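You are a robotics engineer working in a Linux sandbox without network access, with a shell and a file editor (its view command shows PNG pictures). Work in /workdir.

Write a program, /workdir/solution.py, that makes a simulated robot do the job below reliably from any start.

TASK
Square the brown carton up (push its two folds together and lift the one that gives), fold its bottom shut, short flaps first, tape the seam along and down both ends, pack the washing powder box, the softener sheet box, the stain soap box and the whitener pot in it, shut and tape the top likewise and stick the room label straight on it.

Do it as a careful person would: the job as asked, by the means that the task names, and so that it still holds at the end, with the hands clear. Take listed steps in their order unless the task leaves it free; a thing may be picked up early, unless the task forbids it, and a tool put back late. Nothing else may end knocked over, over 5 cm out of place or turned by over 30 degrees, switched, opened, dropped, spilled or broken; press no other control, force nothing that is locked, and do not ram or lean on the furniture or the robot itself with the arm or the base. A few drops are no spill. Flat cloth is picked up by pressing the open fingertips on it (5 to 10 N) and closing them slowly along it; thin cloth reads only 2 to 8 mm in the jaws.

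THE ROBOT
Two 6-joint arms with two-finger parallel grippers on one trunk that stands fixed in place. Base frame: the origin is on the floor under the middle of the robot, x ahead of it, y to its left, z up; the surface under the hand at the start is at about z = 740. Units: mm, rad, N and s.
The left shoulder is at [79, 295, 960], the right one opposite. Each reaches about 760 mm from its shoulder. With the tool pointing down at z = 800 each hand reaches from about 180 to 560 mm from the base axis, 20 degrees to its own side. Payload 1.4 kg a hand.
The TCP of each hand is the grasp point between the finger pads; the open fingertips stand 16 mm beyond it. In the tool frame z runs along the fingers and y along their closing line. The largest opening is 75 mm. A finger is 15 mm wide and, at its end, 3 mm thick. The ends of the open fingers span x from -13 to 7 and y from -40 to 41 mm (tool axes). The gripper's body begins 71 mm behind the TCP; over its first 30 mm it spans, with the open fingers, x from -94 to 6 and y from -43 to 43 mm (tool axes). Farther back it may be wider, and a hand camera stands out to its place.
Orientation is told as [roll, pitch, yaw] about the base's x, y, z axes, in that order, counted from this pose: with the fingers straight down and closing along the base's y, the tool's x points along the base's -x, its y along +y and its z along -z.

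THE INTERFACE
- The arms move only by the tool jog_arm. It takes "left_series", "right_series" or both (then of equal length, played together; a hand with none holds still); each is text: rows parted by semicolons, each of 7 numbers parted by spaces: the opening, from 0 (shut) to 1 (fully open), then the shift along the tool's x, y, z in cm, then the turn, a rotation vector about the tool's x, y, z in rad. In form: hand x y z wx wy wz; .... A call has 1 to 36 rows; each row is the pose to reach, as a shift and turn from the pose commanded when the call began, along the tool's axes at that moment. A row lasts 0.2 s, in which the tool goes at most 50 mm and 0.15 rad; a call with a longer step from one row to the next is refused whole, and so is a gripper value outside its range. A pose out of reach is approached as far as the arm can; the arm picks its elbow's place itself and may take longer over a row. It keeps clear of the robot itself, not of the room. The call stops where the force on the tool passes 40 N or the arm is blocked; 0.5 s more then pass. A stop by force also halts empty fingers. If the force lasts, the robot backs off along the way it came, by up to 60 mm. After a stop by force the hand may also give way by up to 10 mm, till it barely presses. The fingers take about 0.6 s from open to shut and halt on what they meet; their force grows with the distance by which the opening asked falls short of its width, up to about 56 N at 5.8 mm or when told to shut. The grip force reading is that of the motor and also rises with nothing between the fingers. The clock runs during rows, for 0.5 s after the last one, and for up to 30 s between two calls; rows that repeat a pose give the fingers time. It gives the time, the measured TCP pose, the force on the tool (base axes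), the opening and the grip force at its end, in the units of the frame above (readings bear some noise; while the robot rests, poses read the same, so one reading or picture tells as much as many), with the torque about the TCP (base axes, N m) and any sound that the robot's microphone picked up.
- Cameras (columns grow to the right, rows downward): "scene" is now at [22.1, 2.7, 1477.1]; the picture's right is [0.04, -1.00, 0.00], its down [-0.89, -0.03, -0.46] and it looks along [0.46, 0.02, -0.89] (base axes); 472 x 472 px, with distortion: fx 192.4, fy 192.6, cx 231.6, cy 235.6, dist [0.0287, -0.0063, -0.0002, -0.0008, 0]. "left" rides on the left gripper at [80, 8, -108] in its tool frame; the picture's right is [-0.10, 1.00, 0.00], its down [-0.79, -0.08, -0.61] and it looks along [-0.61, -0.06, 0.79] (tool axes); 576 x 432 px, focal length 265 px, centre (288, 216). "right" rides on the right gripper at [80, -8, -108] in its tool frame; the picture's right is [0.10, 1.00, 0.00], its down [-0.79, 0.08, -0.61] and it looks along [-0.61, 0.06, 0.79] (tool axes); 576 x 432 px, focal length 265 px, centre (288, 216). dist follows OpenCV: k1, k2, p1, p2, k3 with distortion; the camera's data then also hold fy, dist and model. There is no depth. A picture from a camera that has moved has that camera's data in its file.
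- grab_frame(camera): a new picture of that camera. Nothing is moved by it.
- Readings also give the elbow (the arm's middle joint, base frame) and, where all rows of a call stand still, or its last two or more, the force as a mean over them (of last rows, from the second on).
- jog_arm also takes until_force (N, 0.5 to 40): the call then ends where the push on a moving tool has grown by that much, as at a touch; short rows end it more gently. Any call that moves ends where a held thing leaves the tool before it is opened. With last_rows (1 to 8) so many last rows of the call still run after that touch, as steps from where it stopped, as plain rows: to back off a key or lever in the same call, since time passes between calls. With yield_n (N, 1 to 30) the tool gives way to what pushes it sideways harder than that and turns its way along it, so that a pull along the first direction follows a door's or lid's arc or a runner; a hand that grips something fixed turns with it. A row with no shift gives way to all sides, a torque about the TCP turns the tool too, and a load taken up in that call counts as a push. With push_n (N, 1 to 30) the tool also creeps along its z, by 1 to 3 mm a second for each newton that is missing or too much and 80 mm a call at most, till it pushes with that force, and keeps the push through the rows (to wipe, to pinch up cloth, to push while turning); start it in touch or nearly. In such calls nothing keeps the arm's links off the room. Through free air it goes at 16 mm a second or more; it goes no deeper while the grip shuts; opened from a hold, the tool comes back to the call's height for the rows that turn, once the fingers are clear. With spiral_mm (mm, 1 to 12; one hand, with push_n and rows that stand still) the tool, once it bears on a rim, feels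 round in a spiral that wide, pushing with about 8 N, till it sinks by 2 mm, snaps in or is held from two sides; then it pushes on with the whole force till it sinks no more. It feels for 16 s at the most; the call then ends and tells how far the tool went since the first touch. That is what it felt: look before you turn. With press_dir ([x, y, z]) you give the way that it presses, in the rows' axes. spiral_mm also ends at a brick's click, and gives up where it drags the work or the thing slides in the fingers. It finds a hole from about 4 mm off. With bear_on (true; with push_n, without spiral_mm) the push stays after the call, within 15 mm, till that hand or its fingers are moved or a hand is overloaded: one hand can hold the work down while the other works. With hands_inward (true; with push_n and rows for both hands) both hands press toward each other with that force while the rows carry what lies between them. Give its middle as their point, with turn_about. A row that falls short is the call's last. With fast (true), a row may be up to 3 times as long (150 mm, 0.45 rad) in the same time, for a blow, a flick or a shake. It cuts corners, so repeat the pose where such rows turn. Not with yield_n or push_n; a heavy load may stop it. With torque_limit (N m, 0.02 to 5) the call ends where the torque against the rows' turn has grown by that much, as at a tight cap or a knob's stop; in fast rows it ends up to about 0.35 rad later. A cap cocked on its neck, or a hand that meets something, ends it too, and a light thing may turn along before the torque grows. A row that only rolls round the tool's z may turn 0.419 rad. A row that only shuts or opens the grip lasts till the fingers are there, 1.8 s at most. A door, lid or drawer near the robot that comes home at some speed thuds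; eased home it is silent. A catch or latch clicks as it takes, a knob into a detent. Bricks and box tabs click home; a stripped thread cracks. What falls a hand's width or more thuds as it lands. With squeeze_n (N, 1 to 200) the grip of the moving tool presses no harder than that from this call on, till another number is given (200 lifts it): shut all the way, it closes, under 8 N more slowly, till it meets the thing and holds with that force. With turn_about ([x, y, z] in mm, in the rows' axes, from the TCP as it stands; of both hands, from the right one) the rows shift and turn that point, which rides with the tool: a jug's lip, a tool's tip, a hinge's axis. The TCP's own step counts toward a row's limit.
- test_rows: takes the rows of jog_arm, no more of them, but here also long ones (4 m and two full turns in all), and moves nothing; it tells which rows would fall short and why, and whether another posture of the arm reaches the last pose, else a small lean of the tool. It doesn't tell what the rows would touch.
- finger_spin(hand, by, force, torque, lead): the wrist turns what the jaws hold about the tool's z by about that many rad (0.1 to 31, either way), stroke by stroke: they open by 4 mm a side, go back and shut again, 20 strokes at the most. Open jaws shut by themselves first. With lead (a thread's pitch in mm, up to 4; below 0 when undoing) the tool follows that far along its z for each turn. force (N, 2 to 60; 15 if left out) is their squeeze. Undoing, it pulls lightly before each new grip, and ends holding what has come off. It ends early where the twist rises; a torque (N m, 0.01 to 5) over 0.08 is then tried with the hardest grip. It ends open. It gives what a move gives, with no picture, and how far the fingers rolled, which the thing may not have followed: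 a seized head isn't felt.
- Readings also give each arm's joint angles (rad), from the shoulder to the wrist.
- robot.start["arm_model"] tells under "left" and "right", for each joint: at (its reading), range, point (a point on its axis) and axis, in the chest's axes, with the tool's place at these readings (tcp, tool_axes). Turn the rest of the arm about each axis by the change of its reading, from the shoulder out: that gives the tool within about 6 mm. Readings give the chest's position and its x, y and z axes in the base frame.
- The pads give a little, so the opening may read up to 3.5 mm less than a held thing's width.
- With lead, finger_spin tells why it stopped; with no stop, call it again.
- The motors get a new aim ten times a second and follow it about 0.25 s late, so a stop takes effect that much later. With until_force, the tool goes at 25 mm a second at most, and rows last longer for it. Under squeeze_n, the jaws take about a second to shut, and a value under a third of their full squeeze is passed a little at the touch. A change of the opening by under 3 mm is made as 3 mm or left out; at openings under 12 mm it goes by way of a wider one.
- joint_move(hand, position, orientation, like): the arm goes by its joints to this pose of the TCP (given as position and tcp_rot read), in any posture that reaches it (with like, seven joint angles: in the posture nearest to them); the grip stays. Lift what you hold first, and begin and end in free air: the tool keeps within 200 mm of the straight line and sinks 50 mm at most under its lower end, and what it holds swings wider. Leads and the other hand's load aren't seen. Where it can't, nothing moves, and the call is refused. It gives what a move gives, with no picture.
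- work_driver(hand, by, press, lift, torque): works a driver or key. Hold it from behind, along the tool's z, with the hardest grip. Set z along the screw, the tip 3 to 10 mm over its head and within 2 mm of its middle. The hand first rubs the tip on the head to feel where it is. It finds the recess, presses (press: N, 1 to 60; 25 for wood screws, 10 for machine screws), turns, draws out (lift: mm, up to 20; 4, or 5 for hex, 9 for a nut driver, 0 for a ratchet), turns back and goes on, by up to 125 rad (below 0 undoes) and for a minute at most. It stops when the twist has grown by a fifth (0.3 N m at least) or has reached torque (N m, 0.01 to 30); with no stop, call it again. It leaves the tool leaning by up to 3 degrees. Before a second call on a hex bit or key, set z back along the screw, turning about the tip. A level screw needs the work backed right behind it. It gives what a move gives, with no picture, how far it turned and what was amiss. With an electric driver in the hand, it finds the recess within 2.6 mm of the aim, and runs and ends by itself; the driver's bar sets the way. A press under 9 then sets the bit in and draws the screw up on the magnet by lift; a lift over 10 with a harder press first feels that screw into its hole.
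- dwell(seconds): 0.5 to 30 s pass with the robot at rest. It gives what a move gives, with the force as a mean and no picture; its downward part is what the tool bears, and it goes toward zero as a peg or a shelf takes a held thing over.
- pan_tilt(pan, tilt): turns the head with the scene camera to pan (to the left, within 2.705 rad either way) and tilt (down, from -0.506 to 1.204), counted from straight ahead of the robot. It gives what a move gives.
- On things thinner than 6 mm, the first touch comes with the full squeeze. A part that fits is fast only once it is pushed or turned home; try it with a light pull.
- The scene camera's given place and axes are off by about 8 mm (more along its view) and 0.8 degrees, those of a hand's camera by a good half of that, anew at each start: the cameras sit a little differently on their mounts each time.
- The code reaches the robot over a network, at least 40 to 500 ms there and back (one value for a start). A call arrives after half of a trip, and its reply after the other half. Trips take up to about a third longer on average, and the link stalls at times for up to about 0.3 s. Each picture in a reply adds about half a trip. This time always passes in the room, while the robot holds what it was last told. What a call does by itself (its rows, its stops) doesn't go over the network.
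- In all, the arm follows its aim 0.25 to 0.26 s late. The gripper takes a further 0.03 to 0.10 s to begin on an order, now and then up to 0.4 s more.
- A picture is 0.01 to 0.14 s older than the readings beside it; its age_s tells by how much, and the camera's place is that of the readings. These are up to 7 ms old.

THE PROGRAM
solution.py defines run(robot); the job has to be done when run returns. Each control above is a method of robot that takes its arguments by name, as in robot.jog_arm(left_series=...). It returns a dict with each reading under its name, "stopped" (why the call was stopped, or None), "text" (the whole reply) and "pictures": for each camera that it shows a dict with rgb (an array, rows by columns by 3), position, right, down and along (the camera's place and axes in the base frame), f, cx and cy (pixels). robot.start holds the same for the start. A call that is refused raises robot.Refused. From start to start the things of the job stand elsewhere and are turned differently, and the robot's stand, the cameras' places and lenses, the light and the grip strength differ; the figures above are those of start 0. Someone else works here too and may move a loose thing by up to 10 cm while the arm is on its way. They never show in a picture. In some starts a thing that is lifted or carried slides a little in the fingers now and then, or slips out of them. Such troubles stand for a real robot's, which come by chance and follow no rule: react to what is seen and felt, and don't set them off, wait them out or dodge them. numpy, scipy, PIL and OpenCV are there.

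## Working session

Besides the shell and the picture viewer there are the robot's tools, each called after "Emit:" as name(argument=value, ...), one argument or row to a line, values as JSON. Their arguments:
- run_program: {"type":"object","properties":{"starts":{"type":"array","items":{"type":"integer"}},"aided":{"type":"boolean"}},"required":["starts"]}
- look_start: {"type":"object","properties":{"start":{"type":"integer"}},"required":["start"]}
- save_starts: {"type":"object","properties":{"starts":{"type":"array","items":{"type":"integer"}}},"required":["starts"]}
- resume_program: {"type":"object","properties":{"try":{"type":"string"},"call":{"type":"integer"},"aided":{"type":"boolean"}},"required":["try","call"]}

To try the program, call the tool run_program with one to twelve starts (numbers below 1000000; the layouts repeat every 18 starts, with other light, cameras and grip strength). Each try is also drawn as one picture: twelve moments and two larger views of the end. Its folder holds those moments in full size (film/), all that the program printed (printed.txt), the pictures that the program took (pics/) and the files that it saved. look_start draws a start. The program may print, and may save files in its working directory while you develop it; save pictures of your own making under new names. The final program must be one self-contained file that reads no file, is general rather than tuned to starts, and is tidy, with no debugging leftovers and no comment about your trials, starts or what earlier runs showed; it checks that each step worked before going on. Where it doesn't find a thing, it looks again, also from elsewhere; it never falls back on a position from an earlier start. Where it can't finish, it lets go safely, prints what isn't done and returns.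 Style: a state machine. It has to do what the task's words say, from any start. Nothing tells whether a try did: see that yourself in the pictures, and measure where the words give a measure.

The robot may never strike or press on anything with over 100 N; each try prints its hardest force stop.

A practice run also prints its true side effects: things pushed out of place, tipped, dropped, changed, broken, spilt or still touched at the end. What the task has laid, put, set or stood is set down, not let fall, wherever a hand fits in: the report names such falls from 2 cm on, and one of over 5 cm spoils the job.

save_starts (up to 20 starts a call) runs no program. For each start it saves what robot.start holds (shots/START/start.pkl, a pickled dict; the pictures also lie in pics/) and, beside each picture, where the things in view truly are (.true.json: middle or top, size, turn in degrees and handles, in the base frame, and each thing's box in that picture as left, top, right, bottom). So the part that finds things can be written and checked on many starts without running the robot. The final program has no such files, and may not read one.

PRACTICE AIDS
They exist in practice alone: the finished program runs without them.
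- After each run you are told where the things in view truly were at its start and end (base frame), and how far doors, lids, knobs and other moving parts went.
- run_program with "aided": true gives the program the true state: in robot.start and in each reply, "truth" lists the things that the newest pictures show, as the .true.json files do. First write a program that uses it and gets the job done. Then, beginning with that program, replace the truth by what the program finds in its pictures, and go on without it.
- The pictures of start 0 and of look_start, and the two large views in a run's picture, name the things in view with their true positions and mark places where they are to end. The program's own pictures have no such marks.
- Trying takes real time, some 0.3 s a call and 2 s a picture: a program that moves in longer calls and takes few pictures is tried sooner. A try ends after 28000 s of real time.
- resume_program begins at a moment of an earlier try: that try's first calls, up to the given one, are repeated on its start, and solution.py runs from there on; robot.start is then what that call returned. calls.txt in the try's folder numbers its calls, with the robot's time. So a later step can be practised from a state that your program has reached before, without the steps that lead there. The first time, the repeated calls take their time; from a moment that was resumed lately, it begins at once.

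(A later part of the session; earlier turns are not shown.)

```bash
cd /workdir && wc -l src/*.py && cat src/d_job.py
```

```text
   306 src/a_core.py
   417 src/b_see.py
   243 src/c_rig.py
   556 src/d_job.py
   294 src/e_tape.py
    81 src/f_turn.py
   175 src/g_pack.py
   105 src/h_label.py
    58 src/y_recover.py
     8 src/z_run.py
  2243 total

# ---------------------------------------------------------------- the job

FOLD = (LONG + SHORT) / 2 - 1
STANDING = TABLE + FLAP + HEIGHT / 2
CREASE_LEAN = {NEAR: 24, FAR: 14}
# A finger's way over the near flap: inward, up, opening, lean and force.
FOLD_DOWN = ((18, 50, OPEN, 31, 3), (30, 43, OPEN, 29, 4), (40, 31, OPEN, 27, 4.5), (47, 16, OPEN, 25, 4.5))
FOLD_FROM_UPRIGHT = ((-38, 60, OPEN, 35, 0), (-8, 55, OPEN, 35, 0), (7, 53, OPEN, 33, 2)) + FOLD_DOWN
FOLD_FROM_OUTSIDE = ((-88, 62, CLOSED, 0, 0), (-86, 20, CLOSED, 0, 0), (-58, 26, CLOSED, 0, 2), (-42, 42, CLOSED, 5, 3),
                     (-24, 50, CLOSED, 12, 3), (-8, 54, 30, 22, 3), (7, 53, 60, 28, 3)) + FOLD_DOWN
NEAR_HOLDING = ((48, 0, OPEN, 24, 4), (46, -9, 64, 24, 5), (44, -9, 53, 24, 5))
# The same over the far flap: inward, up, opening, tilt, force and a shift to the left. The shift brings the push
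# into line with the hand that holds the carton; else the tube shears, and the flap jams between the long ones.
FAR_FOLD = ((-30, 98, 20, 52, 0, 25), (-32, 64, CLOSED, 38, 0, 48), (-12, 62, CLOSED, 36, 0, 50),
            (8, 61, CLOSED, 34, 3, 50), (25, 57, CLOSED, 30, 4, 50), (38, 50, CLOSED, 26, 4.5, 48),
            (48, 40, CLOSED, 21, 4.5, 40), (55, 27, CLOSED, 15, 4.5, 28), (57, 13, CLOSED, 10, 4.5, 14),
            (55, 1, 25, 8, 4.5, 3))
LONG_FOLD = ((-35, 62, 0), (-12, 60, 0), (0, 60, 2), (12, 59, 4), (24, 54, 5), (36, 44, 5), (45, 31, 5), (51, 16, 5),
             (53, 4, 5))
LID = HEIGHT / 2 + 4
END = LONG / 2 + 14
GUN_WEIGHT, GRIP_STIFFNESS, TAPE_PRESS = 4.0, 35.0, 8.0
CLAMP_FORCE, GOODS_SQUEEZE = 4.0, 14
PACK_LEAN, FLOOR = -11, HEIGHT / 2 - 3
HANDLE = vec(-50, -17, 0)
DRAG_GRIP = Aim(vec(-74, -17, 3), tool(0, 8))
WORK_GRIP = Aim(HANDLE + 8 * vec(sin(15), 0, -cos(15)), frame(vec(sin(15), 0, -cos(15)), EX))
SEEN_TIPS = np.array([(4.3, -39.1, 16), (4.3, 39.1, 16)])
TRIES = 6
PARTS = ('squaring the carton up', 'folding its bottom shut', 'taping its bottom', 'packing the four goods',
         'shutting its top', 'taping its top', 'sticking the label on straight')


class Job:
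    """The steps of the job. Each step checks its result and returns the step that comes next."""

    def __init__(self, robot):
        self.rig = Rig(robot)
        self.left, self.right = self.rig.left, self.rig.right
        self.flat = None
        self.sightings = []
        self.carton = None
        self.busy = np.zeros((0, 2))
        self.spot = None
        self.pinched_at = 20
        self.label = None
        self.gun_home = None
        self.gun_rest = None
        self.hold = None
        self.roller_shift, self.give = np.zeros(3), np.zeros(3)
        self.brace = None
        self.laid = None
        self.packed = []
        self.good_hold = None
        self.places = {}
        self.tries = Counter()
        self.resume = None
        self.to_do = list(PARTS)

    # ------------------------------------------------------------ getting ready

    def finish(self, part):
        if part in self.to_do:
            self.to_do.remove(part)

    def blocks(self):
        return [LOW_THINGS] + ([self.carton.bulk()] if self.carton else [])

    def park(self, *names):
        self.rig.travel(self.blocks(), **{name: replace(self.rig.parked(name), gap=self.rig.arms[name].aim.gap)
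                                          for name in names or self.rig.arms})

    def search(self, name, see, arm, spots):
        """Look for a thing from above and, if need be, at these spots with a hand's camera."""
        rig = self.rig
        found = see(rig.snap('scene'))
        for x, y in spots:
            if found is None:
                rig.travel(self.blocks(), **{arm.name: rig.looking(arm, vec(x, y, TABLE), tool(0, -22, -30 * arm.side), 400)})
                found = see(rig.snap(arm.name))
        if found is None:
            raise Trouble(f'the {name} is not to be seen')
        return found

    def get_ready(self):
        self.rig.call('pan_tilt', pan=0, tilt=HEAD_TILT)
        self.rig.unsure.update(self.rig.arms)
        self.park()
        self.rig.whites['scene'] = table_grey([self.rig.snap('scene')])
        return self.survey

    @staticmethod
    def see_flat(view):
        """Where the flat carton lies in a picture: x, y and yaw, or None."""
        def scene(x):
            return [(view.nudged(vec(0, 0, x[3], 0, 0, 0)), flat_faces(*x[:3]), CARD_FACE)]

        def slots(x):
            lines = grid([*range(-112, -55, 6), *range(58, 115, 6)], range(27, 44, 2), [12]) @ rz(x[2]).T
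            light = view.sample(view.brightness(), view.project(lines + (x[0], x[1], TABLE))).reshape(-1, 9)
            return np.median(np.ptp(light, axis=1))

        for points in view.patches(BROWN, TABLE + 12, 35000)[:3]:
            (x, y), (a, b), angle = cv2.minAreaRect(points[:, :2].astype(np.float32))
            around = grid(range(-45, 31, 15), range(-60, 61, 15), range(-12, 13, 6), [0])
            around += x, y, wrap(angle + 90 * (a > b), 180), 0
            fit = fit_outlines(scene, best_overlap(scene, around), (20, 20, 6, 8),
                               (16, 12, 8, 5, 3, 3)[2 * view.from_above:])
            if fit.good(0.45, 14):
                turned = np.r_[fit.x[:2], wrap(fit.x[2] + 180)]
                return turned if slots(turned) > 1.5 * slots(fit.x) else fit.x[:3]
        return None

    def find_flat(self):
        self.flat = self.search('flat carton', self.see_flat, self.left, ((400, 0), (330, 120), (480, 120)))

    def calibration_aims(self, arm, count):
        """Poses that show the flat carton from very different postures."""
        middle = vec(*self.flat[:2], TABLE)
        aims = [self.rig.looking(arm, middle, pointing(-arm.side * azimuth, dip, roll), distance)
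                for azimuth, dip, roll, distance in grid((0, 35, 70, 100), (30, 50, 70), (-80, -40, 0, 40, 80),
                                                         (320, 400))]
        aims = [aim for aim in aims if arm.room(aim, self.rig.fixed + self.blocks()) > 30
                and PLATFORM.distance(np.linspace(aim.at(arm.camera()), middle - 70 * EX, 20)).min() > 15]
        angles = np.array([joints_for(arm.side, aim.p, aim.R)[0] for aim in aims]) * (2, 2, 2, 1, 1, 0.6)
        apart = np.linalg.norm(angles[:, None] - angles, axis=2)
        chosen = [int(apart.sum(1).argmin())]
        while len(chosen) < count:
            chosen.append(int(apart[chosen].min(0).argmax()))
        order = min(itertools.permutations(chosen), key=lambda way: apart[way[:-1], way[1:]].sum())
        return [aims[i] for i in order]

    def photograph_flat(self, count):
        """Pictures of the flat carton from all cameras."""
        rig, views = self.rig, {}
        for name, arm in rig.arms.items():
            views[name], lags = [], []
            for aim in self.calibration_aims(arm, count):
                rig.travel(self.blocks(), **{name: aim})
                views[name].append(rig.snap(name))
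                lags.append((joints_for(arm.side, *arm.sent)[0] - arm.q) * arm.way)
            self.park(name)
            arm.friction = np.clip((np.median(lags, axis=0) * 2 + arm.friction) / 3, 0.6 * FRICTION, 1.4 * FRICTION)
            rig.whites[name] = table_grey(views[name])
            for view in views[name]:
                view.white = rig.whites[name]
        views['scene'] = rig.snap('scene')
        flat = self.see_flat(views['scene'])
        if flat is None or (np.abs(flat - self.flat) > (8, 8, 4)).any():
            raise Trouble('the carton is not where it was')
        return flat, views

    def calibrate(self):
        """Find the errors of joints and cameras from pictures of the flat carton, as found and as placed."""
        rig = self.rig
        sightings = self.sightings + [self.photograph_flat(7 if self.sightings else 5)]
        taken = {name: [view for _, views in sightings for view in views[name]] for name in rig.arms}
        tips = {name: fingertips(views) for name, views in taken.items()}

        def scene(x):
            items = []
            for (_, views), flat in zip(sightings, x[30:].reshape(-1, 3)):
                faces = flat_faces(*flat)
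                items.append((views['scene'].posed(*views['scene'].mounted).nudged(x[24:30]), faces, CARD_FACE))
                for (name, arm), own in zip(rig.arms.items(), x[:24].reshape(2, 12)):
                    items += [(rig.hand_view(arm, view, own[:6] / 1000, own[6:]), faces, CARD_FACE)
                              for view in views[name]]
            return items

        def tip_misses(x):
            misses = [taken[name][0].posed(*taken[name][0].mounted).nudged(own[6:]).project(SEEN_TIPS) - tips[name]
                      for name, own in zip(rig.arms, x[:24].reshape(2, 12))]
            return np.tile(np.ravel(misses), 8)

        spread = np.r_[([25] * 6 + [3, 3, 8, 5, 5, 5]) * 2, 4, 4, 7, 8, 8, 8, [20, 20, 5] * len(sightings)]
        guess = np.r_[np.zeros(30), np.ravel([flat for flat, _ in sightings])]
        fit = fit_outlines(scene, guess, spread, (45, 35, 25, 18, 12, 8, 5, 3, 3), tip_misses)
        if not fit.good(0.5):
            raise Trouble('the pictures of the carton do not agree')
        self.sightings, rig.scene_error = sightings, fit.x[24:30]
        for arm, own in zip(rig.arms.values(), fit.x[:24].reshape(2, 12)):
            arm.offset, arm.mount = own[:6] / 1000, own[6:]
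            arm.aim = replace(arm.now(), gap=arm.aim.gap)
        return self.survey

    def survey(self):
        """See from above how things lie."""
        self.park()
        view = self.rig.snap('scene')
        self.find_flat()
        self.map_table(view)
        self.label = self.see_label(view)
        if not self.sightings:
            return self.calibrate
        return self.slide_gun_aside if len(self.sightings) > 1 and self.gun_home is None else self.place_flat

    def map_table(self, view):
        """Note where the table is taken up by other things than the carton, and where the board leans."""
        light = cv2.GaussianBlur(np.log(view.brightness() + 0.05), (0, 0), 0.7)
        marked = np.hypot(*np.gradient(light)) > 0.045
        marked |= np.linalg.norm(cv2.GaussianBlur(view.chroma(), (0, 0), 1.2), axis=2) > 0.13
        ignored = cv2.dilate(view.paint(flat_faces(*self.flat)), np.ones((13, 13), np.uint8))
        marked &= cv2.dilate(view.hidden | ignored, np.ones((3, 3), np.uint8)) == 0
        _, labels, stats, _ = cv2.connectedComponentsWithStats(marked.astype(np.uint8))
        marked &= stats[labels, cv2.CC_STAT_AREA] > 20
        points = view.on_level(np.argwhere(marked)[:, ::-1].astype(float), TABLE)[:, :2]
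        self.busy = points[(np.abs(points - (480, 0)) < (320, 550)).all(1)]
        ahead = self.busy[(self.busy[:, 0] > 480) & (np.abs(self.busy[:, 1] + 60) < 120), 0]
        if len(ahead):
            foot = vec(np.percentile(ahead, 2), -60, TABLE)
            self.rig.fixed = [PLATFORM, MAST, Block(foot + ry(40) @ vec(40, 0, 160), ry(40), vec(40, 270, 170))]

    def free_place(self, wish, leeway, areas):
        """The place nearest to the wish around which these areas (least x and y, greatest x and y) are bare."""
        def cost(place):
            off = self.busy - place
            return norm(place - wish) + sum(np.maximum(0, np.c_[off - area[:2], area[2:] - off].min(1)).sum()
                                            for area in np.array(areas))
        return min(grid(*(np.arange(-way, way + 1, 10) for way in leeway)) + wish, key=cost)

    # ------------------------------------------------------------ squaring the carton

    def place_flat(self):
        """Slide the flat carton under two fingertips to where there is room to open it."""
        goal = self.free_place(vec(400, -60), (10, 90), [(-135, -200, 135, 200), (-45, -295, 70, 235)])
        self.spot = vec(*self.free_place(vec(400, -35), (0, 30), [(-125, -100, 135, 100)]), TABLE)
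        for _ in range(10):
            x, y, yaw = self.flat
            if np.abs(goal - (x, y)).max() < 12 and abs(yaw) < 3:
                return self.open_carton if len(self.sightings) > 1 else self.calibrate
            turn, start = float(np.clip(-yaw, -28, 28)), vec(x, y, TABLE)
            ahead = float(np.clip((400 - x) / 2, -35, 55))

            def tips(t, height, press=0):
                aims = {}
                for name, arm in self.rig.arms.items():
                    first = start + rz(-turn / 2) @ vec(ahead, arm.side * 100, 0)
                    last = vec(*goal, TABLE) + rz(turn / 2) @ vec(ahead, arm.side * 100, 0)
                    force = press * (0.5 * (t > 0) * unit(last - first) - UP)
                    R = tool(0, -10, turn * (t - 0.5) - arm.side * 10)
                    aims[name] = put(first + (last - first) * t + UP * height, R, CLOSED, force)
                return aims

            self.rig.travel(self.blocks(), **tips(0, 100))
            self.rig.move(**tips(0, 25))
            self.rig.move(rows=3, **tips(0, 11, 6))
            self.rig.move(pace=15, rows=2, hold=2, **tips(1, 11, 6))
            self.rig.move(rows=2, hold=0, **tips(1, 14))
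            self.rig.move(rows=3, hold=0, **tips(1, 100))
            self.stand_back()
            self.find_flat()
        raise Trouble('the flat carton does not slide')

    def stand_back(self, *names):
        """Take hands out of the view from above."""
        goals = {}
        for name in names or self.rig.arms:
            arm = self.rig.arms[name]
            goals[name] = Aim(vec(370, self.spot[1] + arm.side * 290, 960), tool(0, -15, -10 * arm.side))
        self.rig.travel(self.blocks(), **goals)

    def open_carton(self):
        """Push the two folds together, lift the left one and bring it up until the tube stands on a short wall.

        The right fold rests a little above the table. It gives most easily to a fingertip's edge at its middle,
        so one right finger stands on the table and holds the other at that height.
        """
        rig, Y = self.rig, rz(self.flat[2])
        side, middle = Y[:, 1], vec(*self.flat[:2], TABLE)
        jaws, tilt = ((17, 23), (14, 23), (CLOSED, 5), (21, 23))[self.tries['opening'] % 4]
        self.tries['opening'] += 1

        def at(y, z, x=-20):
            return middle + Y @ vec(x, y, z)

        def lifter(out, height, force=(0, 0, 0)):
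            return put(at(FOLD + out - height ** 2 / 440, height), Y @ tool(-30), 40, force, finger(40))

        def pusher(out, height, force=(0, 0, 0)):
            return put(at(-FOLD - 3 - out, height + jaws * sin(tilt)), Y @ ry(-6) @ tool(tilt), jaws, force,
                       finger(jaws))

        def tips():
            return [arm.now().at(finger(arm.width)) for arm in (self.left, self.right)]
< truncated lines 298-299 >
...outs():
            return (tips()[0] - middle) @ side - FOLD, (middle - tips()[1]) @ side - FOLD - 3

        def squeeze(push, height):
            flex = 0.3 * (push - 7)
            rig.move(rows=2, left=lifter(left_out - flex, height, push * (UP * (height - 20) / 370 - side)),
                     right=pusher(right_out - flex, floor, push * (side - 0.1 * UP)))
            if sum(outs()) < left_out + right_out - 20 - 2 * flex:
                raise Trouble('a finger slipped over its fold')

        def raised(corner, push, shift=0.0, lift=0.0, lean=5.0):
            foot = at(-FOLD - 4 + shift + lift * cos(corner), lift)
            top = at(-FOLD + SHORT + shift + LONG * cos(corner), 2 + LONG * sin(corner), -20 * ramp(corner, 90, 45))
            grip = top - (2 + 14 * ramp(corner, 45, 95)) * (side * cos(corner) + UP * sin(corner))
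            along, k, early = unit(foot - top), ramp(corner, 18, 90), ramp(corner, 40, 18)
            wide, narrow = 40 + 26 * ramp(corner, 45, 80), CLOSED + (jaws - CLOSED) * early
            lean += (tilt - 5) * early
            return dict(left=put(grip + 2 * side * ramp(corner, 45, 95), Y @ ry(-25 * k) @ tool(-30), wide,
                                 push * along, finger(wide)),
                        right=put(foot + UP * narrow * sin(lean), Y @ ry(-6 - 4 * k) @ tool(lean), narrow,
                                  -push * (along @ side) * side + (2 if lift else -2) * UP, finger(narrow)))

        rig.travel(self.blocks(), left=lifter(20, 100), right=pusher(20, 100))
        rig.move(left=lifter(14, 25), right=pusher(16, 25))
        rig.move(rows=3, left=lifter(12, 0, -3 * UP), right=pusher(14, 0, -3 * UP))
        floor = tips()[1][2] - TABLE - jaws * sin(tilt)
        if max(floor, tips()[0][2] - TABLE) > 5:
            raise Trouble('a finger did not get down to the table')
        for _ in range(2):
            left_out, right_out = outs()
            slack = max(0, left_out + right_out + 6) / 2
            rig.move(rows=4, left=lifter(left_out - slack, 0, -7 * side - 2.5 * UP),
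                     right=pusher(right_out - slack, 0, 7 * side - 2.5 * UP))
        left_out, right_out = outs()
        if left_out + right_out < -30:
            raise Trouble('a finger slipped over its fold')
        for push, height in ((10, 14), (14, 26), (21, 30)):
            squeeze(push, height)
        while push < 30 and max(norm(arm.force) for arm in rig.arms.values()) < (27 if tilt > 5 else 33):
            push, height = push + 3, height + 1.5
            squeeze(push, height)
        squeeze(push - 4, 48)
        squeeze(16, 62)
        middle = middle + side * (left_out - right_out) / 2
        for corner, push in ((20, 12), (25, 8), (35, 6), (45, 4)):
            rig.move(rows=3, **raised(corner, push))
        if not 320 < norm(np.subtract(*tips())) < 359 + left_out + right_out:
            for height in (110, 70, 30, 6):
                rig.move(rows=3, left=lifter(height ** 2 / 1100, height, -4 * side))
            raise Trouble('the fold did not give')
        rig.move(rows=3, **raised(56, 3))
        rig.move(rows=3, **raised(64, 1))
        rig.move(rows=3, **raised(66, 1, -5, 26, 12))
        if tips()[1][2] < TABLE + floor + 13:
            rig.move(rows=2, **raised(66, 0, -5, 38, 12))
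        shift = self.spot[1] + 135 - middle[1]
        for station in ((72, 1, shift / 2, 26, 25), (80, 1, shift, 26, 35), (89, 1, shift, 24, 45),
                        (97, 1, shift, 22, 50)):
            rig.move(rows=3, pace=20, hold=0, **raised(*station))

        top = at(-FOLD + SHORT + shift + LONG * cos(97) - 50, 3 + LONG * sin(97), 0)
        rig.move(rows=4, left=put(top, Y @ ry(-25) @ tool(-20), 66, -7 * UP, finger(66, -1)))
        rig.move(rows=3, right=[self.right.aim.shifted(-40 * side + 15 * UP).slack(),
                                self.right.aim.shifted(-100 * side + 130 * UP).slack()])
        self.carton = Carton(at(-FOLD + SHORT / 2 + shift + LONG / 2 * cos(99), 2 + LONG / 2 * sin(99), 0),
                             Y @ ry(-90), 99)
        return self.take_tube

    def see_carton(self, views, prior, spread=(25, 25, 10, 0.01), around=((0, 0, 0, 0),), flaps=()):
        """The carton that fits the pictures best.

        It may differ from the prior in x, y, yaw and corner, and in the angles of the upper flaps that are named.
        """
        def shape(x):
            upper = vec(*prior.upper)
            upper[list(flaps)] += x[4:]
            return replace(prior, centre=prior.centre + vec(x[0], x[1], 0), R=rz(x[2]) @ prior.R,
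                           corner=prior.corner + x[3], upper=tuple(upper))

        def scene(x):
            faces, roof = shape(x).faces(), shape(x).roof()
            return [(view, faces, BROWN) for view in views] + [(view, roof, CARD_FACE) for view in views if roof]

        start = best_overlap(lambda x: scene(x)[:len(views)], np.pad(around, ((0, 0), (0, len(flaps)))))
        fit = fit_outlines(scene, start, (*spread, *[15] * len(flaps)), (16, 10, 7, 5, 3, 3)[2 - len(views):])
        return shape(fit.x), fit

    def flap_pinch(self, carton, gap, back=0.0, tilt=0.0):
        """The right hand's slanting hold on the upper far flap."""
        up = vec(sin(tilt), 0, cos(tilt))
        R = carton.R @ frame(EY * sin(55) - up * cos(55), -EY * cos(55) - up * sin(55))
        place = carton.flap_point(FAR, -47 * sin(0.7 * tilt), 47 * cos(0.7 * tilt), self.pinched_at)
        return put(place + carton.R @ up * back, R, gap, point=vec(0, 0, 10))

    def take_upper_flap(self, tube):
        """Pinch the flap that points at the robot from the top of the carton, which stands on an end."""
        rig, self.pinched_at = self.rig, 20
        rig.travel([LOW_THINGS] + tube.panels(), right=self.flap_pinch(tube, 60, 75, 22))
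        rig.move(pace=15, right=self.flap_pinch(tube, 60, 0, 22))
        self.pinch_flap(self.right)

    def pinch_flap(self, arm):
        self.rig.move(rows=5, **{arm.name: replace(arm.aim, gap=PINCH)})
        self.check_pinch(arm)

    @staticmethod
    def check_pinch(arm):
        if arm.width < 1.6:
            raise Trouble(f'the flap is not in the {arm.name} hand')

    def swing_up(self, tube, hanging):
        """Turn the carton by a quarter turn, so that the flap in the right hand points up."""
        way = []
        for t in np.linspace(0, 1, 13)[1:]:
            centre = tube.centre + (hanging.centre - tube.centre) * t + UP * 40 * sin(180 * t) ** 0.6
            R = rz(tube.yaw * (1 - t) + hanging.yaw * t) @ ry(90 * t - 90)
            way.append(self.flap_pinch(Carton(centre, R, tube.corner + (hanging.corner - tube.corner) * t), PINCH, 0,
                                       22 - 14 * ramp(t, 0, 0.35)))
        self.rig.move(right=way)
        self.carton = hanging

    def let_go_of_flap(self):
        hold = replace(self.right.now(), gap=30)
        self.rig.move(rows=3, right=hold)
        self.rig.move(hold=0, right=hold.shifted(-75 * hold.R[:, 2]))

    def take_tube(self):
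        """Take the tube by a short bottom flap, while the left hand keeps it open."""
        self.carton, _ = self.see_carton([self.rig.snap('scene')], self.carton, (8, 12, 4, 5),
                                         grid([0], range(-40, 41, 10), [0], range(-10, 16, 5)))
        self.take_upper_flap(self.carton)
        return self.stand_up

    def hanging_tube(self):
        return Carton(vec(self.spot[0] - 20, self.spot[1], STANDING + 35), LEVEL, 60)

    def stand_up(self):
        """Turn the tube so that its bottom is up."""
        top = self.left.aim.slack()
        self.rig.move(rows=3, hold=0, left=[top.shifted(by) for by in (8 * UP, vec(0, 25, 40), vec(0, 200, 40))])
        self.swing_up(self.carton, self.hanging_tube())
        return self.square_up

    def hang_tube(self):
        """Bring the tube, which the right hand holds, back to where it is bent."""
        self.carton = self.hanging_tube()
        self.rig.move(pace=20, right=self.flap_pinch(self.carton, PINCH, 0, 8))
        return self.square_up

    def square_up(self):
        """Bend the hanging tube far past square with a finger inside, so that it springs back to square."""
        rig, tube = self.rig, self.carton
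        self.check_pinch(self.right)
        seen, _ = self.see_carton([rig.snap('scene')], tube, (10, 20, 4, 15),
                                  grid([0], range(-60, 61, 15), [0], (-12, 0, 12, 24)))
        self.pinched_at += (tube.flap_point(FAR, 0, 0) - seen.flap_point(FAR, 0, 0))[1]

        def bent(corner):
            return replace(tube, corner=corner)

        def inside(corner, inward, up=22):
            return put(bent(corner).flap_point(LEFT, inward, up, -60), pointing(-70, 52, 60), CLOSED)

        rig.move(pace=20, right=self.flap_pinch(tube, PINCH, 0, 8))
        rig.travel(self.blocks(), left=inside(60, 55, 115))
        rig.move(rows=3, hold=0, left=inside(60, 55))
        corners = (60, 75, 90, 105, 120, 135, 145, 153)
        rig.move(pace=20, left=[inside(c, 9) for c in corners],
                 right=[self.flap_pinch(bent(c), PINCH, 0, 8) for c in corners])
        rig.wait(3)
        corners = (140, 120, 100, 88)
        rig.move(pace=25, left=[inside(c, 9 + 40 * ramp(c, 120, 88)) for c in corners],
                 right=[self.flap_pinch(bent(c), PINCH, 0, 8) for c in corners])
        rig.move(left=[inside(88, 49, 115), inside(88, -130, 115)], hold=0)
        self.carton = Carton(self.spot + UP * (STANDING - TABLE), LEVEL)
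        rig.move(pace=20, right=[self.flap_pinch(self.carton, PINCH, 0, 8).shifted(vec(-6, 0, 14)),
                                 self.flap_pinch(self.carton, PINCH, 0, 0)])
        self.carton, _ = self.see_carton([rig.snap('scene')], self.carton, (15, 25, 5, 15),
                                         grid([0], (-15, 0, 15), [0], (-15, 0, 15)))
        if abs(self.carton.corner - 90) > 12:
            raise Trouble('the carton is not square')
        self.finish('squaring the carton up')
        return self.fold_short_flaps

    # ------------------------------------------------------------ folding flaps

    def over_flap(self, index, inward, up, gap, lean, tilt=6, force=0):
        """One finger at a point over a short flap, the other one towards the outside of the wall."""
        carton, side = self.carton, 1 if index == NEAR else -1
        R = carton.R @ ry(-lean) @ rx(-side * tilt) @ tool(0, 0, -90 * side)
        return put(carton.flap_point(index, inward, up, (42 - 0.5 * max(0, tilt - 6)) * side), R, gap,
                   force * carton.flap_push(index, inward, up), finger(gap))

    def crease(self, index):
        """The end of the fold of a short flap: the jaws squeeze it towards its wall, so that it stays level."""
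        return [self.over_flap(index, inward, up, gap, CREASE_LEAN[index], 6, force) for inward, up, gap, force in
                ((50, -3, OPEN, 4), (48, -18, OPEN, 5), (43, -33, OPEN, 5), (35, -36, 55, 3), (27, -36, 40, 1),
                 (18, -36, 25, 0))]

    def work_against(self, holder, way, **manner):
        """Lead one hand along a way on the carton while the other one holds it."""
        name = 'left' if holder is self.right else 'right'
        drift = self.rig.follow(holder=holder, **manner, **{name: way})
        self.carton = replace(self.carton, centre=self.carton.centre + drift)

    def fold_near_flap(self, stations, ending):
        """Fold the near flap while the right hand holds the carton."""
        rig = self.rig
        way = [self.over_flap(NEAR, inward, up, gap, lean, 6, force) for inward, up, gap, lean, force in stations]
        way += ending
        rig.travel([LOW_THINGS] + self.carton.panels(), left=way.pop(0))
        self.work_against(self.right, way, repeats=1)
        rig.move(rows=5, left=self.left.staying(), right=self.right.staying())

    def fold_far_flap(self):
        """Fold and crease the far flap while the left hand holds the carton."""
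        rig, carton = self.rig, self.carton
        if self.pinched_at is not None:
            ahead = carton.R[:, 0]
            drift = (self.right.now().at(10 * UP) - carton.flap_point(FAR, -2, 47)) @ ahead
            self.carton = replace(carton, centre=carton.centre + ahead * drift)
        way = [self.over_flap(FAR, inward, up, gap, 15, tilt, force).shifted(shift * carton.R[:, 1])
               for inward, up, gap, tilt, force, shift in FAR_FOLD]
        self.let_go_of_flap()
        rig.move(right=[self.right.aim.shifted(18 * UP)] + way[:2])
        self.work_against(self.left, way[2:], pressing=True)
        self.work_against(self.left, self.crease(FAR), patience=1, repeats=1)
        rig.wait(3)

    def leave_short_flaps(self, near_rest):
        ends, depth = dict(left=NEAR, right=FAR), dict(left=-33 if near_rest == 90 else -9, right=-33)
        self.rig.move(rows=4, **{name: self.over_flap(index, 43, depth[name], OPEN, CREASE_LEAN[index])
                                 for name, index in ends.items()})
        self.rig.move(pace=25, hold=0, **{
            name: [self.over_flap(index, inward, up, gap, CREASE_LEAN[index] + lean, tilt) for inward, up, gap, lean, tilt
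                   in ((53, 25, OPEN, 0, 6), (70, 95, OPEN, 3, 42), (45, 100, CLOSED, 3, 48))]
            for name, index in ends.items()})
        self.carton = replace(self.carton, upper=(near_rest, 90, 0, 0))
        self.stand_back()
        self.look_at_carton(8)

    def fold_short_flaps(self):
        self.fold_near_flap(FOLD_FROM_UPRIGHT, self.crease(NEAR))
        self.fold_far_flap()
        self.leave_short_flaps(90)
        return self.fold_long_flaps

    def on_long_flap(self, name, stations, along=0):
        """A fingertip at points over the long flap on that hand's side."""
        carton, index = self.carton, LEFT if name == 'left' else RIGHT
        return [put(carton.flap_point(index, inward, up, along),
                    pointing(carton.yaw / 2 - 75 * self.rig.arms[name].side, 18 + 12 * ramp(inward, 0, 50)), CLOSED,
                    force * carton.flap_push(index, inward, up)) for inward, up, force in stations]

    def fold_long_flaps(self):
        """Push both long flaps shut at once with a fingertip each, so that the light carton stays where it is."""
        ways = {name: self.on_long_flap(name, LONG_FOLD) for name in self.rig.arms}
        self.rig.travel(self.blocks(), **{name: way.pop(0) for name, way in ways.items()})
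        self.rig.follow(1, patience=1, **ways)
        return self.leave_long_flaps()

    def leave_long_flaps(self, along=0):
        rig = self.rig
        rig.wait(3)
        rig.move(hold=0, **{name: self.on_long_flap(name, ((40, 42, 0), (-20, 90, 0)), along) for name in rig.arms})
        self.carton = replace(self.carton, upper=(90, 90, 52, 52))
        self.stand_back()
        self.look_at_carton(4)
        self.finish('shutting its top' if self.packed else 'folding its bottom shut')
        return self.take_gun
```

```bash
cd /workdir && cat src/c_rig.py && cat src/y_recover.py src/z_run.py
```

```text
# ---------------------------------------------------------------- the robot

ROW_SHIFT, ROW_TURN, ROWS_PER_CALL = 48.0, 0.145, 36
HEAD_TILT = 1.1
ARM_MARGIN = 35


class Rig:
    """Moves both arms in true coordinates and takes pictures with the true camera poses."""

    def __init__(self, robot):
        self.robot = robot
        self.left, self.right = Arm('left', 1, robot.start), Arm('right', -1, robot.start)
        self.arms = {'left': self.left, 'right': self.right}
        self.scene_error = np.zeros(6)
        self.whites = {}
        self.fixed = [PLATFORM, MAST]
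        self.heard = Counter()
        self.unsure = set()
        self.settings = {}

    def call(self, control, **arguments):
        try:
            reply = getattr(self.robot, control)(**arguments)
        except self.robot.Refused as refusal:
            raise Trouble(f'{control} was refused: {refusal}')
        if 'left_position' in reply:
            for arm in self.arms.values():
                arm.read(reply)
        for line in reply['text'].split('\n'):
            if line.startswith('heard'):
                self.heard.update(line.replace(',', ' ').split()[1:])
        return reply

    def wait(self, seconds):
        self.call('dwell', seconds=seconds)

    def move(self, pace=40, rows=1, hold=1, gliding=False, **aims):
        """Go straight from aim to aim, by at most pace mm a row and in at least so many rows for each.

        The jaws go to their new opening at once or, gliding, along with the hand.
        """
        aims = {name: way if isinstance(way, list) else [way] for name, way in aims.items()}
        last = {name: self.arms[name].aim for name in aims}
        for name in aims:
            self.arms[name].extra = np.zeros(3)
        steps = []
        for targets in zip(*aims.values()):
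            targets = {name: replace(aim, gap=last[name].gap) if aim.gap is None else aim
                       for name, aim in zip(aims, targets)}
            count = max([rows] + [int(np.ceil(max(norm(aim.p - last[name].p) / pace,
                                                  norm(to_rotvec(last[name].R.T @ aim.R)) / 0.12)))
                                  for name, aim in targets.items()])
            steps += [{name: last[name].towards(aim, (k + 1) / count, gliding) for name, aim in targets.items()}
                      for k in range(count)]
            last = targets
        self.play(steps + steps[-1:] * hold)

    def play(self, steps):
        """Send steps, each a dict of aims, as rows."""
        for step in steps:
            for name, aim in step.items():
                if joints_for(self.arms[name].side, aim.p, aim.R)[1] < -0.12:
                    raise Trouble(f'the {name} hand cannot reach {np.round(aim.p)}')
        for _ in range(8):
            steps = self.send(steps)
            if not steps:
                return
        raise Trouble('the arms keep stopping')

    def send(self, steps):
        """Play steps and give back those that are left after a harmless stop."""
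        arms = [self.arms[name] for name in steps[0]]
        rows, last = [], [Aim(*arm.sent) for arm in arms]
        for index, step in enumerate(steps):
            poses = [Aim(*arm.command(step[arm.name]), step[arm.name].gap) for arm in arms]
            count = int(max(max(norm(b.p - a.p) / ROW_SHIFT, norm(to_rotvec(a.R.T @ b.R)) / ROW_TURN)
                            for a, b in zip(last, poses))) + 1
            rows += [(index, [a.towards(b, (k + 1) / count) for a, b in zip(last, poses)]) for k in range(count)]
            last = poses
        for first in range(0, len(rows), ROWS_PER_CALL):
            part = rows[first:first + ROWS_PER_CALL]
            series = {}
            for i, arm in enumerate(arms):
                p, R = arm.sent
                series[arm.name + '_series'] = '; '.join(
                    ' '.join(f'{value:.5f}' for value in (min(1, poses[i].gap / OPEN), *((poses[i].p - p) @ R / 10),
                                                          *to_rotvec(R.T @ poses[i].R))) for _, poses in part)
            reply = self.call('jog_arm', **series, **self.settings)
            self.settings = {}
            for arm, pose in zip(arms, part[-1][1]):
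                arm.sent, arm.aim = (pose.p, pose.R), steps[part[-1][0]][arm.name]
            if 'out of reach' in reply['text']:
                self.unsure.update(arm.name for arm in arms)
            if reply['stopped']:
                for arm in arms:
                    arm.start_afresh(arm.aim.gap)
                    self.unsure.add(arm.name)
                if 'left the tool' not in reply['text']:
                    raise Trouble(f'the arm was stopped: {reply["stopped"]}')
                row = int(reply['text'].split('stopped in row ')[1].split()[0].strip(':;,'))
                return steps[part[min(row, len(part)) - 1][0]:]
        return []

    def grip(self, arm, force=200):
        """Shut a hand where it is, with no more than that force from now on."""
        self.settings = dict(squeeze_n=force)
        self.move(rows=6, **{arm.name: replace(arm.aim, gap=PINCH)})

    def track(self, rows=2, pressing=False, beside=(), **aims):
        """Go to aims, making up for the distance by which each hand has lagged; gives the worst lag.

        A hand that is pressing lags along its force for a good reason. Aims beside them are sent as they are.
        """
        extras = {name: self.arms[name].extra for name in aims}
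        self.move(rows=rows, hold=0, gliding=True, **dict(beside),
                  **{name: aim.shifted(extras[name]) for name, aim in aims.items()})
        worst = 0
        for name, aim in aims.items():
            arm, force = self.arms[name], aim.load[:3]
            lag = aim.at(arm.work_point) - arm.now().at(arm.work_point)
            if pressing and force.any():
                lag -= unit(force) * (lag @ unit(force))
            arm.extra = np.clip(extras[name] + 0.6 * lag, -30, 30)
            worst = max(worst, norm(lag))
        return worst

    def follow(self, repeats=0, rows=2, pressing=False, patience=0, holder=None, **aims):
        """Track aims one after another. Where the hands lag, the last one is repeated, and with patience any.

        A holder is the hand that keeps the work in place. It gives under the push, and the aims go along with it.
        """
        stations, beside, drift = list(zip(*aims.values())), {}, np.zeros(3)
        held = holder.staying() if holder else None
        for targets in stations:
            last = targets is stations[-1] and repeats
            for _ in range(1 + (repeats if last else patience)):
                if holder:
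                    force = held.load[:3] - 0.6 * targets[0].load[:3] * (1, 1, 0)
                    beside = {holder.name: put(held.at(TIP), held.R, held.gap, force)}
                lag = self.track(rows, pressing, beside, **{name: aim.shifted(drift) for name, aim in zip(aims, targets)})
                if holder:
                    drift = (holder.now().at(TIP) - held.at(TIP)) * (1, 1, 0)
                if max(lag, 0.8 * norm(drift)) > 32:
                    raise Trouble('something is in the way of a hand')
                if lag < (3 if last else 8):
                    break
        return drift

    def resync(self, arm):
        """Make sure which pose the robot takes as commanded."""
        self.call('joint_move', hand=arm.name, position=arm.told[0].tolist(), orientation=arm.told[1].tolist(),
                  like=np.insert(arm.q, 2, 0).tolist())
        self.unsure.discard(arm.name)

    def route(self, arm, stations, count):
        """Aims along straight lines in joint angles."""
        angles = np.array([joints_for(arm.side, aim.p, aim.R)[0] for aim in stations])
        way = np.r_[0, np.cumsum(np.abs(np.diff(angles, axis=0) * (2.5, 2.5, 2, 1, 1, 1)).max(1) + 1e-6)]
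        count = count or max(2, int(way[-1] / 0.11) + 1)
        return [Aim(*chain(arm.side, vec(*(np.interp(s, way, column) for column in angles.T)))[2:], stations[-1].gap)
                for s in np.linspace(0, way[-1], count + 1)[1:]]

    def plan(self, goals, blocks):
        """Routes that keep clear of the blocks and of the other arm, and by how much they fall short of that."""
        blocks = self.fixed + blocks
        starts = {name: arm.aim.slack() for name, arm in self.arms.items()}

        def rooms(step):
            poses = {**starts, **step}
            apart = ball_gap(*(self.arms[name].balls(poses[name]) for name in poses)) - ARM_MARGIN
            return [apart] + [self.arms[name].room(aim, blocks) for name, aim in step.items()]

        needed = np.minimum(25, np.minimum(rooms({name: starts[name] for name in goals}), rooms(goals)) - 4)
        best = None
        for rise, fall, aside in ((0, 0, 0), (70, 0, 0), (0, 70, 0), (70, 70, 0), (60, 60, 110), (140, 140, 0),
                                  (120, 120, 200), (0, 120, 200), (120, 0, 200)):
            stations = {}
            for name, goal in goals.items():
                out = EY * self.arms[name].side * aside
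                stations[name] = [starts[name], starts[name].shifted(UP * rise + out * (rise > 0)),
                                  goal.shifted(UP * fall + out * (fall > 0)), goal]
            count = max(len(self.route(self.arms[name], way, 0)) for name, way in stations.items())
            routes = {name: self.route(self.arms[name], way, count) for name, way in stations.items()}
            spare = min((rooms(dict(zip(routes, step))) - needed).min() for step in zip(*routes.values()))
            if best is None or spare > best[0]:
                best = spare, routes
            if spare >= 0:
                break
        return best

    def travel(self, blocks, **goals):
        """Bring hands through free air to their goals."""
        for name in self.unsure & set(goals):
            arm = self.arms[name]
            arm.start_afresh(arm.aim.gap)
            self.resync(arm)
        spare, routes = self.plan(goals, blocks)
        if spare < -12 and len(goals) > 1:
            for name in sorted(goals, key=lambda n: -self.plan({n: goals[n]}, blocks)[0]):
                self.travel(blocks, **{name: goals[name]})
        elif spare < -20:
            raise Trouble(f'no free way for the {list(goals)[0]} hand')
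        else:
            self.move(pace=45, **routes)

    def snap(self, camera):
        """A picture as the robot gives it, with the robot's own parts marked."""
        view = View(self.call('grab_frame', camera=camera)['pictures'][camera])
        if camera == 'scene':
            view.mounted = view.position, view.axes
            seen = view.nudged(self.scene_error)
        else:
            arm = self.arms[camera]
            _, _, p, R = chain(arm.side, arm.q)
            view.angles = arm.q - PLAY * arm.way
            view.mounted = (view.position - p) @ R, R.T @ view.axes
            seen = self.hand_view(arm, view, arm.offset, arm.mount)
        solids = [grid(np.linspace(-100, 150, 6), np.linspace(-425, 425, 30), (860, 890))]
        for arm in self.arms.values():
            now = arm.now()
            solids += arm.hand_parts(now)[:4 if arm.name == camera else 5]
            for link in arm.link_balls(now).reshape(3, 7, 4)[:0 if arm.name == camera else 3]:
                solids.append((link[:, None, :3] + link[:, None, 3:] * grid(*[(-0.8, 0.8)] * 3)).reshape(-1, 3))
        seen.hide(solids, 2 if camera == 'scene' else 6)
        seen.white = self.whites.get(camera, seen.white)
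        return seen

    @staticmethod
    def hand_view(arm, view, offset, mount):
        _, _, p, R = chain(arm.side, view.angles + offset)
        return view.posed(p + R @ view.mounted[0], R @ view.mounted[1]).nudged(mount)

    @staticmethod
    def looking(arm, target, R, distance, angle=17):
        """The aim that shows a target to the hand's camera, clear of the fingers."""
        return put(target, R, OPEN, point=arm.camera() + distance * vec(-sin(angle), 0, cos(angle)))

    def parked(self, name):
        side = self.arms[name].side
        return Aim(vec(230, 480 * side, 1000), tool(0, 0, 40 * side))


    # ------------------------------------------------------------ trouble

    def advance(self, step):
        """Do a step and give the next one. After trouble, that is one from which the job can be taken up again."""
        try:
            return step()
        except Trouble as trouble:
            print(f'{step.__name__}: {trouble}')
        self.tries[step.__name__] += 1
        if step == self.give_up:
            return None
        if self.tries[step.__name__] > TRIES:
            return self.give_up
        if step != self.back_off:
            self.resume = self.remedy(step)
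        return self.back_off

    def remedy(self, step):
        """The step to go on with after this one went wrong."""
        for steps, remedy in (((self.calibrate, self.place_flat, self.open_carton), self.survey),
                              ((self.stand_up, self.square_up), self.hang_tube),
                              ((self.stow_good,), self.pick_good),
                              ((self.fold_short_flaps, self.fold_long_flaps, self.fold_short_top_flaps,
                                self.fold_long_top_flaps, self.tape_far_end, self.tape_seam, self.tape_near_end,
                                self.tip_over, self.bend_near_flap_out, self.stick_label), self.give_up)):
            if step in steps:
                return remedy
        return step

    def draw_back(self, arm):
        """Unload a hand, open it a little and draw it out along its fingers and upward, as far as it has room."""
        arm.carry()
        here = replace(arm.now(), gap=min(OPEN, max(30, arm.width + 15)))
        self.rig.move(rows=3, **{arm.name: here})
        if here.p[2] < TABLE + 260:
            ways = [[here.shifted(-back * here.R[:, 2]), here.shifted(rise * UP - back * here.R[:, 2])]
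                    for back, rise in ((50, 70), (30, 80), (30, 40), (5, 80), (5, 40))]
            way = max(ways, key=lambda way: min(15, *(arm.room(aim, self.rig.fixed) for aim in way)))
            self.rig.move(pace=25, **{arm.name: way})

    def back_off(self):
        """Take away the hands, but for those that must keep their hold for the step that follows."""
        holding = {self.take_tube: self.left, self.hang_tube: self.right}.get(self.resume)
        self.places.clear()
        self.brace = self.hold = None
        free = [arm for arm in self.rig.arms.values() if arm is not holding]
        for arm in free:
            self.draw_back(arm)
        self.park(*(arm.name for arm in free))
        return self.resume

    def give_up(self):
        """Leave the job as it is, with the hands clear."""
        for arm in self.rig.arms.values():
            self.draw_back(arm)
        self.park()
        return None


def run(robot):
    job = Job(robot)
    step = job.get_ready
    while step:
        step = job.advance(step)
    print('Not done: ' + '; '.join(job.to_do) + '.' if job.to_do else 'The job is done.')
```

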